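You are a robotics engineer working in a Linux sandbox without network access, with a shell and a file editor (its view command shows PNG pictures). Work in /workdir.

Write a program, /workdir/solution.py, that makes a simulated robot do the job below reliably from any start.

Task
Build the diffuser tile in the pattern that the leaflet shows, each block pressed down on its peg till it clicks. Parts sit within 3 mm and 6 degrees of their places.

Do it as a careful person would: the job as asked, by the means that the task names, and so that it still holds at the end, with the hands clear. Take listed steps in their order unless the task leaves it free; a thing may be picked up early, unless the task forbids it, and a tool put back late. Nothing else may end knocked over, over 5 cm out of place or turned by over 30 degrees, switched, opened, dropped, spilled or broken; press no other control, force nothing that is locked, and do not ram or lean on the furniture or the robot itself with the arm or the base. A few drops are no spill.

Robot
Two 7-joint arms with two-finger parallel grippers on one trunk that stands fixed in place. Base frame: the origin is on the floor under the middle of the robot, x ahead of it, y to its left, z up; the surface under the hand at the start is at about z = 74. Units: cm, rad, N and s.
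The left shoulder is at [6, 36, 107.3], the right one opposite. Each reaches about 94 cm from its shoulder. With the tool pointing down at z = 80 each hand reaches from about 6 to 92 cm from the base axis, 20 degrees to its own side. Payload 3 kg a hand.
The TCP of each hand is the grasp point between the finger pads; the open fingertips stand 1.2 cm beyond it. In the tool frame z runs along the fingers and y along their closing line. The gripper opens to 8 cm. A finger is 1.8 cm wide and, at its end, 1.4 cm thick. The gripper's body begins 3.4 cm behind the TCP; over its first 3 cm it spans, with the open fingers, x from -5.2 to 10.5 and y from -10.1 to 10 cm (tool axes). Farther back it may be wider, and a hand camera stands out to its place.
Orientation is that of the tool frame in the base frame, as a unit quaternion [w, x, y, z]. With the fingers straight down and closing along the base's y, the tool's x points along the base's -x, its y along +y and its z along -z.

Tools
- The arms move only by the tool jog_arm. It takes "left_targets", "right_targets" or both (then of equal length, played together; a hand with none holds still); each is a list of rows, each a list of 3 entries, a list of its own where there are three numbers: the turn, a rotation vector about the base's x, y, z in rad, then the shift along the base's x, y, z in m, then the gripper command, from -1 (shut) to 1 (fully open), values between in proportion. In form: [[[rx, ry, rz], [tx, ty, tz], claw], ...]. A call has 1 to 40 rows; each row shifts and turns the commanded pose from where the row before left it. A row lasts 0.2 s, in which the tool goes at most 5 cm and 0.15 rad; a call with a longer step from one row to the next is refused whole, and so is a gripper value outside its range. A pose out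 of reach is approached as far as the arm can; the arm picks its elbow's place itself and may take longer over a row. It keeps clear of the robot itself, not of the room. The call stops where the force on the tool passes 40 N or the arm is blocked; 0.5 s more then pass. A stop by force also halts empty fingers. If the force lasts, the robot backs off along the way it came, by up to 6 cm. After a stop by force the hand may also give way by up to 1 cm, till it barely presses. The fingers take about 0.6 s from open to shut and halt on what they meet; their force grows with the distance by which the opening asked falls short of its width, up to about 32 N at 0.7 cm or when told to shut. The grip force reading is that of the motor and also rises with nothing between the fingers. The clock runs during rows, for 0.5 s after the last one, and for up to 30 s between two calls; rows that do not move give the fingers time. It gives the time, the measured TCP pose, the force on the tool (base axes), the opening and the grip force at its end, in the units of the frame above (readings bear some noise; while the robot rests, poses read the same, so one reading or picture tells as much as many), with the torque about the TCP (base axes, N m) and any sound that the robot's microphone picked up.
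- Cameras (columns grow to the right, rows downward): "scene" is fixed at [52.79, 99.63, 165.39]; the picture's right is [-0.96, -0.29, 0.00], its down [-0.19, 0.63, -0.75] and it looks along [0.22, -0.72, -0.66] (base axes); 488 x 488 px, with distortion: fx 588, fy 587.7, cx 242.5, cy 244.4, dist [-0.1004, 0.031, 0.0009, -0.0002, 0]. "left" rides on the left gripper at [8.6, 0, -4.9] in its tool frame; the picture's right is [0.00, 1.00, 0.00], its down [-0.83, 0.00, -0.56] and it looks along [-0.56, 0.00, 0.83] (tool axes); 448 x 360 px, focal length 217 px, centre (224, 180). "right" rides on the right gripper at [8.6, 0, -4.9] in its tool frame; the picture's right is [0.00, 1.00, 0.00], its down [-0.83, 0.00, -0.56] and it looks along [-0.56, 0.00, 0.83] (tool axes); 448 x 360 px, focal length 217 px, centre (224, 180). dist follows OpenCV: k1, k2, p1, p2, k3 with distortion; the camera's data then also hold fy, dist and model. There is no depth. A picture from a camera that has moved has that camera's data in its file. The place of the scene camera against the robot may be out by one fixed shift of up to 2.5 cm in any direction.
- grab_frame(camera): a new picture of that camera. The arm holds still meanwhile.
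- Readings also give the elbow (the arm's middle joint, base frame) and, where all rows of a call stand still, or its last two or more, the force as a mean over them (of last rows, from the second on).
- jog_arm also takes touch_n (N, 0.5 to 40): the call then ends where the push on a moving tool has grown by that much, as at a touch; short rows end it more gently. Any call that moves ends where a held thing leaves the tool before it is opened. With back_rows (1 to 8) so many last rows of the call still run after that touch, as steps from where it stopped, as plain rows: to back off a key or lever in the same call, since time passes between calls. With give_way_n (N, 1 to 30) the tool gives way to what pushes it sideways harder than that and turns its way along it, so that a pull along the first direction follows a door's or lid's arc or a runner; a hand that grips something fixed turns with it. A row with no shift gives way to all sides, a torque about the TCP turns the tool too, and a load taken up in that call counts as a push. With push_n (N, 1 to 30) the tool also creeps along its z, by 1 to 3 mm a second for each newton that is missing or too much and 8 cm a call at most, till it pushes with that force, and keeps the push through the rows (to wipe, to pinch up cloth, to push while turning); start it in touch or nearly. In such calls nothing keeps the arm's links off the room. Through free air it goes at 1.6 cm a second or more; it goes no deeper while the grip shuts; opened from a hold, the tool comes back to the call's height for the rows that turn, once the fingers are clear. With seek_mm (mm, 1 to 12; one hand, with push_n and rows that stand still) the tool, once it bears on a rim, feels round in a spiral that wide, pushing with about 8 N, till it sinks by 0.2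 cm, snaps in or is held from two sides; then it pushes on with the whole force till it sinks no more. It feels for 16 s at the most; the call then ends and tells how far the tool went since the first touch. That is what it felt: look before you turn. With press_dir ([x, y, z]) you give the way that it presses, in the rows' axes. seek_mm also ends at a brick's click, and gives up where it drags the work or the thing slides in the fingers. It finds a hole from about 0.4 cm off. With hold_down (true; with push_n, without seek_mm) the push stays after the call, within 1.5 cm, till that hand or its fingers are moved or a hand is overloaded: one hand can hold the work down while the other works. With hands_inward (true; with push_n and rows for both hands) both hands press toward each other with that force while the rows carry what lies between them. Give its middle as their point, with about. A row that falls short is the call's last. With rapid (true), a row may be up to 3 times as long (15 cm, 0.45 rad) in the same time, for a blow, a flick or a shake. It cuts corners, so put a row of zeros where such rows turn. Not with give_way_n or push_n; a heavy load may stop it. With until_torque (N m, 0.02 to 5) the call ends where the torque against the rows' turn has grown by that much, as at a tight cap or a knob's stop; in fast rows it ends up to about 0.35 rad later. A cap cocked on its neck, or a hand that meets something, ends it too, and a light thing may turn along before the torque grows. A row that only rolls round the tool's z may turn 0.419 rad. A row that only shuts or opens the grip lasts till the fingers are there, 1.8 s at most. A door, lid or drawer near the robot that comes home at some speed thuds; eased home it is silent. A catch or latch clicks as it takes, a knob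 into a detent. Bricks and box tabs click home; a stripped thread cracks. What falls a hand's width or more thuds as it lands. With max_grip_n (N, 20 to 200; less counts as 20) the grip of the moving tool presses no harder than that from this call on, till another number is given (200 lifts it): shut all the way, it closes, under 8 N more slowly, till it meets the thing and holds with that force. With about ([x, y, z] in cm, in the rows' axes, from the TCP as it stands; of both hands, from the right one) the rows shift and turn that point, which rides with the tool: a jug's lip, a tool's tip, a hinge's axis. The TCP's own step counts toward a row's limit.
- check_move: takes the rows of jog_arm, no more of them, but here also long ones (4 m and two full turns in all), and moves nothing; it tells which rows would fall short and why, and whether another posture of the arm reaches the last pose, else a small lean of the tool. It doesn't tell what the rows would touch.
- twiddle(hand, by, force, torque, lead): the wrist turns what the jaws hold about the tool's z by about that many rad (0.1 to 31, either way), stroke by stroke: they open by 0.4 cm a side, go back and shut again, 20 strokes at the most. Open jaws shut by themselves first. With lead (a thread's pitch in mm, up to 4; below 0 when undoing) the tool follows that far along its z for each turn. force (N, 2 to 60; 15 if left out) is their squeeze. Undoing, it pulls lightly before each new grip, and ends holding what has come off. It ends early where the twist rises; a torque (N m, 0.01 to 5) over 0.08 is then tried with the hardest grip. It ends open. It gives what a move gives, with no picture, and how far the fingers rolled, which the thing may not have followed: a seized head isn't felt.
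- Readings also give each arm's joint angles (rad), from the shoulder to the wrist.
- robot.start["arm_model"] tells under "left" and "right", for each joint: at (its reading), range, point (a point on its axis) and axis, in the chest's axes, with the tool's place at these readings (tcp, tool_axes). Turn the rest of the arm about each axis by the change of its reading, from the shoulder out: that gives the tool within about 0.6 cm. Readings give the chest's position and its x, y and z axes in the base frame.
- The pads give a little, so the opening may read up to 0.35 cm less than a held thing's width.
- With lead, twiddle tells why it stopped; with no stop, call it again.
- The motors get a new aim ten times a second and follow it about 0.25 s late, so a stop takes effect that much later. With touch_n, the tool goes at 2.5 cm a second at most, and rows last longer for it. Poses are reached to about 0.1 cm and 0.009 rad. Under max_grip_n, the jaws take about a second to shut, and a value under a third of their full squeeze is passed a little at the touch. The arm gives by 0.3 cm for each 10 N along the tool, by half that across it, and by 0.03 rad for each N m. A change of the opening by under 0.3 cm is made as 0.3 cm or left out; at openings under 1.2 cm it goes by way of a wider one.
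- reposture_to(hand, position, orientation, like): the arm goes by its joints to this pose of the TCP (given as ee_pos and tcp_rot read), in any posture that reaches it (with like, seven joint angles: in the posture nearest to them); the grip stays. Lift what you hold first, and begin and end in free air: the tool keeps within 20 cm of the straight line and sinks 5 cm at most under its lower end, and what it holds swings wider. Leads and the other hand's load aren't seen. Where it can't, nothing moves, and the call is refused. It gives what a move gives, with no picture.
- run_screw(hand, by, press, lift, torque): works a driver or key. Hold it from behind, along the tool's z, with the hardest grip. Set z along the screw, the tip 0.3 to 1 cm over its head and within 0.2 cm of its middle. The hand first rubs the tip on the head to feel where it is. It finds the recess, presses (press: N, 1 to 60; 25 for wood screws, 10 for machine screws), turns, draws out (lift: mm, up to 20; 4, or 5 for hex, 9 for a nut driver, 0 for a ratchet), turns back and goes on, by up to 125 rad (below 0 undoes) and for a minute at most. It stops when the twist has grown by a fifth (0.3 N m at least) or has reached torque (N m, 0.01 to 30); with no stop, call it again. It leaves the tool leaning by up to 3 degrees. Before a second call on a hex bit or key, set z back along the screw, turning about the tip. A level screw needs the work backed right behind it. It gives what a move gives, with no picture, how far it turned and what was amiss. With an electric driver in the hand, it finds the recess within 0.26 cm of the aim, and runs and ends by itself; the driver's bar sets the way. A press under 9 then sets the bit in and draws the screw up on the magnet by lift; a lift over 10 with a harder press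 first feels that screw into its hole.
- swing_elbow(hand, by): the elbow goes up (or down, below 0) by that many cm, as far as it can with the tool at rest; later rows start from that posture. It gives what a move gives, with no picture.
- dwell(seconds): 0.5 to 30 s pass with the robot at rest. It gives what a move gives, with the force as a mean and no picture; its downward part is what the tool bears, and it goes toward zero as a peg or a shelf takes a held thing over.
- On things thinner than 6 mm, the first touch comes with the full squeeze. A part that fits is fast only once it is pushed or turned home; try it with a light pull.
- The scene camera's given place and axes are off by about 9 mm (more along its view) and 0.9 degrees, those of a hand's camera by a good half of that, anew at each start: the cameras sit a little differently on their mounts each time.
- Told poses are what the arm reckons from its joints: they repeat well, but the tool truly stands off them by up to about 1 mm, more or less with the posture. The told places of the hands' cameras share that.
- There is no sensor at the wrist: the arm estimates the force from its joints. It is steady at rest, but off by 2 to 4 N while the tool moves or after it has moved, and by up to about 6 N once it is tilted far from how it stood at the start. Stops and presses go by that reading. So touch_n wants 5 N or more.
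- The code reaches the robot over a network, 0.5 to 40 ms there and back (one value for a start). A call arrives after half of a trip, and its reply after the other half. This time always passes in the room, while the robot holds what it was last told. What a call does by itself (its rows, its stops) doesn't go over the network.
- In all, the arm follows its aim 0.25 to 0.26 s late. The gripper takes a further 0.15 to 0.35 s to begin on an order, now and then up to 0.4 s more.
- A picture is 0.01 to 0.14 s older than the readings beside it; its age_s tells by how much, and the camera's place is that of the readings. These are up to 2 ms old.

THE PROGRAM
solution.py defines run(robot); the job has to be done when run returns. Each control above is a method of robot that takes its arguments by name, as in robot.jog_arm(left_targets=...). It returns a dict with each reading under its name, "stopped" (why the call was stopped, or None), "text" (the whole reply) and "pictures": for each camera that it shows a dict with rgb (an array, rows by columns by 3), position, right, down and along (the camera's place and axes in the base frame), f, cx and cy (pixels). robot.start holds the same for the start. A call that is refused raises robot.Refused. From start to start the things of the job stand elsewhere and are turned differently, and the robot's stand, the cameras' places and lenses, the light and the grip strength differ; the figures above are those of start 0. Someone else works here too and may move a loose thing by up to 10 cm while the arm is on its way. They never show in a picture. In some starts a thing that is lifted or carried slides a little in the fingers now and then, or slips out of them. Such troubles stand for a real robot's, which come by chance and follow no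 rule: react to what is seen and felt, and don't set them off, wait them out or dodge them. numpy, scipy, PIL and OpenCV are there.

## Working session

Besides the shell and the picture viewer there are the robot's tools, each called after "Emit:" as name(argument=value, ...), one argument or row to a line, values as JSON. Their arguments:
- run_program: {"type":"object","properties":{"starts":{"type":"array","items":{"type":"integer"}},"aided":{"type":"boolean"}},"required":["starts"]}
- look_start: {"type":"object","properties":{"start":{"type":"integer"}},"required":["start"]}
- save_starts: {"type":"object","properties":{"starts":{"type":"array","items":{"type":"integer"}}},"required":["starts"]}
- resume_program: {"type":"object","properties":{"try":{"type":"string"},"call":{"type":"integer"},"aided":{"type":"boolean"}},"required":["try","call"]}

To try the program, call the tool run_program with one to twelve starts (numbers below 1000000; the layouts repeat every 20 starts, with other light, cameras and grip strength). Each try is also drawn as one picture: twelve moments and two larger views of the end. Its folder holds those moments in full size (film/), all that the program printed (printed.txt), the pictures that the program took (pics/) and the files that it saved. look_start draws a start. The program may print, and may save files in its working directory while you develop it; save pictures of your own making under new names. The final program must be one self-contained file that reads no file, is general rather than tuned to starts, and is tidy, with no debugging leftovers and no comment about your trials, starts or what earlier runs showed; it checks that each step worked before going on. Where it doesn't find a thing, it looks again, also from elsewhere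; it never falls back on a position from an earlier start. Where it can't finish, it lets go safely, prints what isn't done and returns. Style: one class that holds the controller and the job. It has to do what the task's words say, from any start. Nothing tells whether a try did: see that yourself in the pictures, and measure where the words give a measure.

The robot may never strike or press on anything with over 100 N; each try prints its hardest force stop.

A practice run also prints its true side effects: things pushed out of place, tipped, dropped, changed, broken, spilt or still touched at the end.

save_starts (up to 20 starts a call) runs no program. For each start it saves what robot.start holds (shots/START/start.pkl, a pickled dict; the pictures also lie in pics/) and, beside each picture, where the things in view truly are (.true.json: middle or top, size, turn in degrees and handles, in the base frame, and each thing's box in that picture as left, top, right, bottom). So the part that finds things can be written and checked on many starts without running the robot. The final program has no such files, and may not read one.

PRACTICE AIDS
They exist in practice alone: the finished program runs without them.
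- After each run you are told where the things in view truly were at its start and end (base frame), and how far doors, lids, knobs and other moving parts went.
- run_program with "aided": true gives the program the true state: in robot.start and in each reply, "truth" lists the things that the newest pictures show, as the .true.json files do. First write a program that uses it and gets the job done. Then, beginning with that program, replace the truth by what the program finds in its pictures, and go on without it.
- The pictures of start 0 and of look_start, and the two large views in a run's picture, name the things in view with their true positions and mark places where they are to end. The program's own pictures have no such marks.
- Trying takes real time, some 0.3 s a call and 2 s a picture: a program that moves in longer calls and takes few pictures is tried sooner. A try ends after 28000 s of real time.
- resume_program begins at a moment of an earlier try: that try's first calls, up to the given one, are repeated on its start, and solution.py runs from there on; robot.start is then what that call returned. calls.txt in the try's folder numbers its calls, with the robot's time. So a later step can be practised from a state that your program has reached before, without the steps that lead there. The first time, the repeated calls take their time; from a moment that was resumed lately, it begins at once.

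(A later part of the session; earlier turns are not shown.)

```bash
cd /workdir && cat src/70_job.py src/dev_wrap.py off2.py t13.py show.py
```

```text
    # ------------------------------------------------------------------ handling

    def forget(self, block):
        self.loose = [other for other in self.loose if other is not block]

    def feel_height(self, hand):
        """Touches the top of a standing block with shut fingers, and calibrates the camera anew with that height."""
        choices = [(block, self.pose_for(self.hold(block.kind, 0, UP * (block.half[2] + FINGER_TIP), 0), block, quarter))
                   for block in self.loose if not self.astray(block) for quarter in range(4)]
        costs = [self.pose_costs(hand, [self.raised(pose, -0.8)], SHUT, self.obstacles(block), 5)[0]
                 + np.linalg.norm(block.centre - self.plate.centre) / 50 for block, pose in choices]
        if not np.isfinite(costs).any():
            return
        block, pose = choices[np.argmin(costs)]
        self.go(hand, self.above(hand, pose, 3))
        self.check_block(self.look(hand), block)
        self.set_fingers(hand, SHUT)
        self.follow(hand, [self.raised(pose, 1.2)], 2.0, touch_n=8)
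        if self.slide(hand, -2 * UP, 0.15, touch_n=6):
            raise self.Trouble(f"the top of a {block.kind} block was not felt")
        self.rest(hand, 4, push_n=6)
        floor = self.pose(hand)[0][2] - FINGER_TIP - LENGTH[block.kind]
        self.slide(hand, 4 * UP)
        self.set_fingers(hand, OPEN)
        if abs(floor - self.floor) > 0.8:
            raise self.Trouble(f"the top of a {block.kind} block was felt at the wrong height")
        self.plate.centre[2] = floor + PLATE_THICK
        self.calibrate(hand, self.circles[hand], height_known=True)
        for block in self.loose:
            if not self.astray(block):
                block.centre[2] = floor + block.half[2]

    def take(self, move):
        """Looks at the block from close by, grips it and lifts it."""
        block, hand = move.block, move.hand
        self.go(hand, self.above(hand, self.pose_for(move.held, block, move.quarter), 4.5))
        self.set_fingers(hand, PICKING)
        self.check_block(self.look(hand), block)
        pose = self.pose_for(move.held, block, move.quarter)
        if not self.settle(hand, self.backed(pose, np.linalg.norm(self.pose(hand)[0] - pose[0])), np.zeros(3)):
            raise self.Trouble("the hand could not be lined up with a block")
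        if not self.lower(hand, pose[0]):
            raise self.Trouble("the hand met something on its way down to a block")
        self.set_fingers(hand, SHUT)
        if abs(self.reading[hand + "_width"] - WIDTH + 0.03) > 0.25:
            block.doubtful = True
            raise self.Trouble(f"the fingers did not close squarely on a {block.kind} block")
        position, rotation = self.pose(hand)
        self.forget(block)
        self.held[hand] = self.block(block.kind, (block.centre - position) @ rotation * [1, 0, 1], move.held.rotation, moves=block.moves)
        if not self.slide(hand, self.above(hand, (position, rotation), 1.5)[0] - position):
            raise self.Trouble(f"a {block.kind} block could not be lifted")

    def let_go(self, hand):
        self.held[hand] = None
        self.set_fingers(hand, RELEASING)
        self.slide(hand, 4 * UP)

    def set_down(self, hand):
        """Puts the held block down on a free part of the board."""
        for _ in range(3):
            choice = self.placement(hand, self.held[hand]) or self.placement(hand, self.held[hand], margin=1)
            if choice is None:
                break
            self.go(hand, self.above(hand, self.pose_for(self.held[hand], choice.target, choice.quarter), 2))
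            self.check_held(self.look(hand))
            goal = self.pose_for(self.held[hand], choice.target, choice.quarter)
            if self.pose_costs(hand, [goal], RELEASING, self.obstacles(), 6, 1)[0] == np.inf:
                continue
            if not (self.settle(hand, self.above(hand, goal, 2), np.zeros(3)) and self.lower(hand, goal[0] + 0.7 * UP)):
                raise self.Trouble("a block met something on its way down")
            self.slide(hand, -2.5 * UP, 0.15, touch_n=6)
            choice.target.centre[:2] = self.carried(self.held[hand], self.pose(hand)).centre[:2]
            self.loose.append(choice.target)
            self.let_go(hand)
            return
        raise self.Trouble("there is no place to put a block down")

    def mount_block(self, hand, cell):
        """Carries the held block to its cell, sets it on the peg and presses it home; tells whether that worked."""
        for _ in range(4):
            poses = [self.pose_for(self.held[hand], self.seat(cell), quarter) for quarter in range(4)]
            costs = self.pose_costs(hand, poses, RELEASING, self.obstacles(), max(LENGTH[self.pattern[cell]], 5), 1)
            if costs.min() == np.inf:
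                return False
            self.go(hand, self.above(hand, poses[costs.argmin()], 2))
            view = self.look(hand)
            if not self.check_held(view):
                return False
            self.refine_plate(view)
            held = self.held[hand]
            goal = self.pose_for(held, self.seat(cell), costs.argmin())
            if self.pose_costs(hand, [goal], RELEASING, self.obstacles(), 5, 1)[0] == np.inf:
                continue
            if self.settle(hand, self.above(hand, goal, 2, 0.8), held.centre - held.rotation[:, 2] * held.half[2]) and self.find_peg(hand, goal):
                home = self.clicked or self.press(hand, (10, 20))
                self.let_go(hand)
                if not home:
                    self.tamp(hand, cell)
                self.seated.add(cell)
                return True
            self.slide(hand, (self.above(hand, goal, 2)[0][2] - self.pose(hand)[0][2]) * UP)
        return False

    def find_peg(self, hand, goal):
        """Lowers the held block, feeling round for the peg if it comes to rest on top of it; tells whether it is on."""
        self.clicked = False
        self.lower(hand, np.append(self.pose(hand)[0][:2], goal[0][2] + 0.35))
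        if 0.75 < self.pose(hand)[0][2] - goal[0][2] < PEG_HEIGHT + 0.6:
            self.rest(hand, 5, push_n=10, press_dir=[0, 0, -1], seek_mm=4)
        return self.clicked or self.pose(hand)[0][2] - goal[0][2] < 0.75

    def press(self, hand, forces):
        """Pushes straight down, harder and harder, till the block clicks."""
        for force in forces:
            self.rest(hand, 5, push_n=force, press_dir=[0, 0, -1])
            if self.clicked:
                break
        return self.clicked

    def tamp(self, hand, cell):
        """With the hand above a block that is on its peg: presses on its top with shut fingers till it clicks."""
        seat = self.seat(cell)
        top = seat.centre + UP * seat.half[2]
        self.set_fingers(hand, SHUT)
        position, rotation = self.pose(hand)
        tip = rotation @ [0.9 * np.sign(-rotation[2, 0]) * (abs(rotation[2, 0]) > 0.05), 0, FINGER_TIP]
        self.slide(hand, np.append((top - tip - position)[:2], 0))
        self.clicked = False
        self.lower(hand, top - tip + 0.3 * UP)
        if not self.press(hand, (15, 30)):
            self.slide(hand, -1.2 * UP, 0.06)
        height = self.pose(hand)[0][2] + tip[2] - top[2]
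        self.slide(hand, 5 * UP)
        self.set_fingers(hand, RELEASING)
        if not self.clicked and abs(height) > 0.2:
            raise self.Trouble(f"a {seat.kind} block did not click home")

    def peg_under(self, block):
        """The cell in which a loose block sits on its own peg, or None."""
        for cell in self.open_cells(block.kind):
            offset = block.centre - self.seat(cell).centre
            if np.linalg.norm(offset[:2]) < 0.5 and abs(offset[2]) < 0.8 and block.rotation[2, 2] > 0.98:
                return cell
        return None

    def press_home(self, block, cell):
        """Presses a block home that has dropped onto its peg."""
        holds = [self.hold(block.kind, angle, UP * (block.half[2] + FINGER_TIP), abs(angle) / 10) for angle in range(-25, 26, 5)]
        table = self.grips(self.seat(cell), holds, SHUT, self.obstacles(block))
        if not table:
            raise self.Trouble(f"a {block.kind} block on its peg cannot be reached")
        hand, k = min(table, key=lambda way: table[way][0] + holds[way[1]].cost)
        self.go(hand, self.above(hand, self.pose_for(holds[k], self.seat(cell), table[hand, k][1]), 2))
        self.tamp(hand, cell)
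        self.forget(block)
        self.seated.add(cell)

    # ------------------------------------------------------------------ the job

    def calibrate_cameras(self):
        if self.plate is None:
            self.find_plate()
        for hand in sorted(set(HANDS) - set(self.circles), key=lambda hand: np.linalg.norm(self.plate.centre - self.shoulder(hand))):
            self.measure_plate(hand)

    def know_blocks(self):
        """Makes sure that it is known how each loose block lies."""
        if not self.surveyed:
            self.survey()
        for block in [block for block in self.loose if block.doubtful]:
            self.inspect(block)

    def calibrate_height(self, hand):
        self.know_blocks()
        self.feel_height(hand)

    def seat_one(self, kind):
        """Seats one more block, with whatever has to be stood up or moved aside first."""
        for _ in range(10):
            self.know_blocks()
            for block in self.loose:
                if cell := self.peg_under(block):
                    return self.press_home(block, cell)
            move = self.plan(kind)
            self.take(move)
            if move.cell and self.mount_block(move.hand, move.cell):
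                return None
            if move.cell:
                self.failures.append((move.hand, self.pose(move.hand)))
            self.set_down(move.hand)
            self.loose[-1].doubtful |= move.cell is not None
        raise self.Trouble(f"no {kind} block could be brought to its peg")

    def recover(self):
        """Draws the hands back and puts down what they hold; what lies where has to be looked at anew."""
        for hand in HANDS:
            if not self.held[hand] and self.opening[hand] == SHUT and self.reading[hand + "_width"] > 1:
                self.set_fingers(hand, min(self.reading[hand + "_width"] + 1, OPEN))
            position, rotation = self.pose(hand)
            if self.plate and position[2] < self.floor + 18 and not self.held[hand]:
                self.follow(hand, [self.backed((position, rotation), 3),
                                   self.within_reach(hand, self.raised((position, rotation), self.floor + 21 - position[2]), LEAST_SLACK)])
            if self.held[hand]:
                self.surveyed = True
                self.set_down(hand)
        self.surveyed = False

    def persist(self, step, *arguments, tries=7):
        """Does a step; if it goes wrong, recovers and does it again."""
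        trouble = None
        for _ in range(tries):
            try:
                if trouble:
                    self.recover()
                return step(*arguments)
            except (self.Trouble, self.robot.Refused) as error:
                trouble = error
                print("Trouble:", trouble)
                self.failures += [(hand, self.pose(hand)) for hand in HANDS
                                  if np.linalg.norm(self.pose(hand)[0] - self.parking(hand)[0]) > 2]
        raise self.Trouble(str(trouble))

    def clear_hands(self):
        for hand in HANDS:
            if self.held[hand]:
                self.recover()
        for hand in HANDS:
            self.park(hand)

    def run(self):
        try:
            self.persist(self.calibrate_cameras, tries=3)
            self.persist(self.read_leaflet, tries=2)
            for hand in HANDS:
                self.persist(self.calibrate_height, hand)
            for kind in LENGTH:
                while self.open_cells(kind):
                    self.persist(self.seat_one, kind)
            print("The tile is built.")
        except self.Trouble as trouble:
            left = ", ".join(f"{len(self.open_cells(kind))} {kind}" for kind in LENGTH) if self.pattern else "all"
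            print(f"Not done: {trouble}.  Blocks still to be seated: {left}.")
        try:
            self.persist(self.clear_hands, tries=3)
        except self.Trouble as trouble:
            print(f"The hands could not be cleared: {trouble}.")


def run(robot):
    TileBuilder(robot).run()


# ---------------------------------------------------------------- development only
import pickle, time, traceback
np.set_printoptions(precision=2, suppress=True, linewidth=170)


def _short(x):
    if isinstance(x, Record):
        d = vars(x)
        if 'centre' in d:
            r = d['rotation']
            return f"<{d.get('kind', 'plate')} {d['centre']} yaw{(np.degrees(np.arctan2(r[1, 0], r[0, 0])) + 45) % 90 - 45:.1f} z{r[:, 2]}" + ''.join(f" {k}={d[k]:.2f}" for k in ('support', 'score') if k in d) + '>'
        if 'rgb' in d:
            return f"<view {d.get('n')}>"
        return '<' + ' '.join(f"{k}={_short(v)}" for k, v in d.items()) + '>'
    if isinstance(x, tuple) and len(x) == 2 and isinstance(x[1], np.ndarray) and x[1].shape == (3, 3):
        return f"({x[0]} yaw{np.degrees(np.arctan2(-x[1][0, 1], x[1][1, 1])):.0f} ax{x[1][:, 2]})"
    if isinstance(x, (list, tuple)):
        return '[' + ', '.join(_short(y) for y in x) + ']' if len(x) < 5 else f'[{len(x)} items]'
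    if isinstance(x, float):
        return f'{x:.2f}'
    return str(x)


class _Robot:
    def __init__(s, robot):
        s.known = []
        s.r, s.start, s.Refused, s.n, s.truth, s.pics = robot, robot.start, robot.Refused, 0, None, 0

    def __getattr__(s, name):
        def call(**kw):
            s.n += 1
            r = getattr(s.r, name)(**kw)
            if r.get('truth'):
                s.truth = r['truth']
                for x in s.truth:
                    key = (x['name'], tuple(x['centre']), x.get('tilt'))
                    if ('block' in x['name'] or 'plate' in x['name']) and not any(k[0] == key[0] and k[2] == key[2] and np.abs(np.subtract(k[1], key[1])).max() < 0.25 for k in s.known):
                        s.known.append(key)
                        if s.n > 30:
                            print('        truth:', x['name'], x['centre'], 'yaw', x.get('yaw'), 'tilt', x.get('tilt'))
            if name != 'grab_frame':
                h = 'left' if 'left_targets' in kw or kw.get('hand') == 'left' else 'right'
                rows = kw.get(h + '_targets', [])
                extra = [l for l in r['text'].splitlines() if not l.startswith(('left_', 'right_', 'chest', 'time_s', 'stops so far', 'left joints allow', 'right joints allow'))]
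                print(f"      #{s.n} t{r['time_s']:.0f} {h[0]} {len(rows)}r", {k: v for k, v in kw.items() if 'targets' not in k} or '', np.array(r[h + '_ee_pos']), 'F', np.array(r[h + '_force']), 'w', r[h + '_width'], r[h + '_finger_force'], ('STOP ' + str(r['stopped'])[:90]) if r['stopped'] else '', [e[:110] for e in extra if e.strip() and str(r['stopped'])[:30] not in e] or '')
            return r
        return call


def _trace(name):
    inner = getattr(TileBuilder, name)

    def outer(self, *a, **k):
        if name in _ENTER:
            print(f'>> {name}', *map(_short, a))
        t0 = time.process_time()
        r = inner(self, *a, **k)
        if name not in _ENTER or r is not None:
            print(f'   {name}', *([] if name in _ENTER else map(_short, a[:2])), '->', _short(r), f'({time.process_time() - t0:.1f}s)')
        if name in ('calibrate', 'refine_plate', 'find_plate'):
            print('     plate', _short(self.plate), self.mount[a[0]] if name == 'calibrate' else '')
        if name in ('find_blocks', 'survey'):
            for b in self.loose:
                print('     ', _short(b))
        return r
    setattr(TileBuilder, name, outer)


_ENTER = ('take', 'mount_block', 'set_down', 'feel_height', 'find_plate', 'read_leaflet', 'circle_plate', 'survey_views', 'recover', 'survey', 'tamp', 'inspect', 'unhand')
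for _n in _ENTER + ('calibrate', 'refine_plate', 'check_block', 'check_held', 'find_blocks', 'settle', 'press', 'plan_aside', 'find_fallen', 'hole_end', 'seen_seated'):
    if hasattr(TileBuilder, _n):
        _trace(_n)
_look = TileBuilder.look
_LOG = []


def _looked(self, hand):
    v = _look(self, hand)
    v.n = len(_LOG)
    state = pickle.dumps({k: x for k, x in vars(self).items() if k not in ('robot', 'reading', 'views', 'circles')}) if self.pattern else None
    d = {k: x for k, x in vars(v).items() if k not in ('smooth', 'maps')}
    d['rgb'] = v.rgb.astype(np.uint8)
    _LOG.append(dict(view=d, state=state, truth=self.robot.truth, call=self.robot.n, reading={k: x for k, x in self.reading.items() if k not in ('pictures', 'arm_model', 'truth')}))
    print(f'      #{self.robot.n} look {hand} view {v.n}')
    return v


TileBuilder.look = _looked
_init = TileBuilder.Trouble.__init__


def _trouble(self, *a):
    print('!! TROUBLE', *a)
    _init(self, *a)


TileBuilder.Trouble.__init__ = _trouble


def run(robot):
    t = TileBuilder(_Robot(robot))
    t0 = time.time()
    try:
        t.run()
    except Exception:
        traceback.print_exc(file=__import__('sys').stdout)
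    pickle.dump(_LOG, open('log.pkl', 'wb'))
    print('END seated', len(t.seated), 'calls', t.robot.n, 'views', len(_LOG), 'real', round(time.time() - t0), 'cpu', round(time.process_time()))
import pickle,glob,time,numpy as np,cv2,sys,json
from show import mont
exec(''.join(open(f).read() for f in sorted(glob.glob('/workdir/src/[0-9]*.py'))))
np.set_printoptions(precision=2,suppress=True,linewidth=170)
class Fake:
    def __init__(s,n): s.start=pickle.load(open(f'/workdir/shots/{n%20}/start.pkl','rb'))
def load(d):
    t=TileBuilder(Fake(int(d.split('start')[1])));V=[]
    for l in pickle.load(open(d+'/log.pkl','rb')):
        v=Record(**l['view']);v.rgb=v.rgb.astype(np.float32);v.smooth=cv2.GaussianBlur(v.rgb,(0,0),.7);v.maps={};v.l=l;V.append(v)
    return t,V
def state(t,v):
    vars(t).update(pickle.loads(v.l['state']));t.reading=v.l['reading']
def draw(t,v,boxes,col=(0,255,0),im=None,s=2):
    if im is None: im=cv2.resize(((v.rgb/255)**.7*255).astype(np.uint8),None,fx=s,fy=s,interpolation=cv2.INTER_CUBIC)
    for b in boxes:
        for a,e,n1,n2 in t.box_edges(b.half):
            P=np.array([a,e])@b.rotation.T+b.centre;d=P[0]-t.camera(v)[0]
            if min(d@b.rotation@n1,d@b.rotation@n2)>0:continue
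            u=(t.project(v,P)+.5)*s-.5
            if abs(u).max()<5000:cv2.line(im,tuple((u[0]*16).astype(int).tolist()),tuple((u[1]*16).astype(int).tolist()),col,1,cv2.LINE_AA,4)
    return im
def pic(v): return ((v.rgb/255)**.7*255).astype(np.uint8)
from off2 import *
t,V=load('runs/009_start6');state(t,V[24]);t.failures=[];t.random=np.random.default_rng(0)
for b in t.loose:b.doubtful=False
t.board=t.box([70.7,11,t.floor],[14.5,33.5,0])
def show(m):
    p=t.pose_for(m.held,m.block,m.quarter)
    print(m.block.kind,m.block.centre,m.block.rotation[:,2],m.cell,m.hand,m.held.angle,m.held.centre,'yaw %.0f'%(t.heading(m.hand,p)[0]/DEG),'ax',p[1][:,2],'gap %.2f'%t.clearances(m.hand,[p],PICKING,t.obstacles(m.block))[0],end=' ')
def play(kind,n=99):
    while t.open_cells(kind) and n:
        n-=1;t0=time.time();m=t.plan(kind);show(m);t.forget(m.block)
        if m.cell: t.seated.add(m.cell)
        else:
            m.held.moves=m.block.moves;c=t.placement(m.hand,m.held);t.loose.append(c.target);print('->',c.target.centre,c.tumbles,t.pose_for(m.held,c.target,c.quarter)[1][:,2],end=' ')
        print('%.1fs'%(time.time()-t0))
        if n>50 and not full and not any(map(t.astray,t.loose)):break
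import copy
full=False
for kind in LENGTH:
    for tip,yaw in ((90,0),(90,180),(90,70),(180,10)):
        keep=copy.deepcopy((t.loose,t.seated));b=min([b for b in t.loose if b.kind==kind],key=lambda b:abs(b.centre[1]+5))
        b.rotation=t.turn(yaw*DEG*UP)@t.turn([0,tip*DEG,0]);b.centre[0]-=2*(kind!='walnut');b.centre[2]+=t.floor-t.bottom(b);print('--',kind,tip,yaw,t.gaps([b],t.solids(b)).min().round(1))
        try:play(kind,57)
        except t.Trouble as e:print('TROUBLE',e)
        t.loose,t.seated=keep
    full=True;print('== normal');play(kind);full=False
import pickle,cv2,numpy as np,sys
def mont(ims,name,n=4,scale=1):
    ims=list(ims)
    while len(ims)%n: ims.append(ims[0]*0)
    m=np.vstack([np.hstack(ims[i:i+n]) for i in range(0,len(ims),n)])
    if scale!=1:m=cv2.resize(m,None,fx=scale,fy=scale,interpolation=cv2.INTER_AREA if scale<1 else cv2.INTER_CUBIC)
    cv2.imwrite(name,m[...,::-1])
if __name__=='__main__':
    L=pickle.load(open(sys.argv[1]+'/log.pkl','rb'))
    mont([cv2.rotate(l['pic']['rgb'],cv2.ROTATE_180) for l in L],'v/a.png',5,.65)
```

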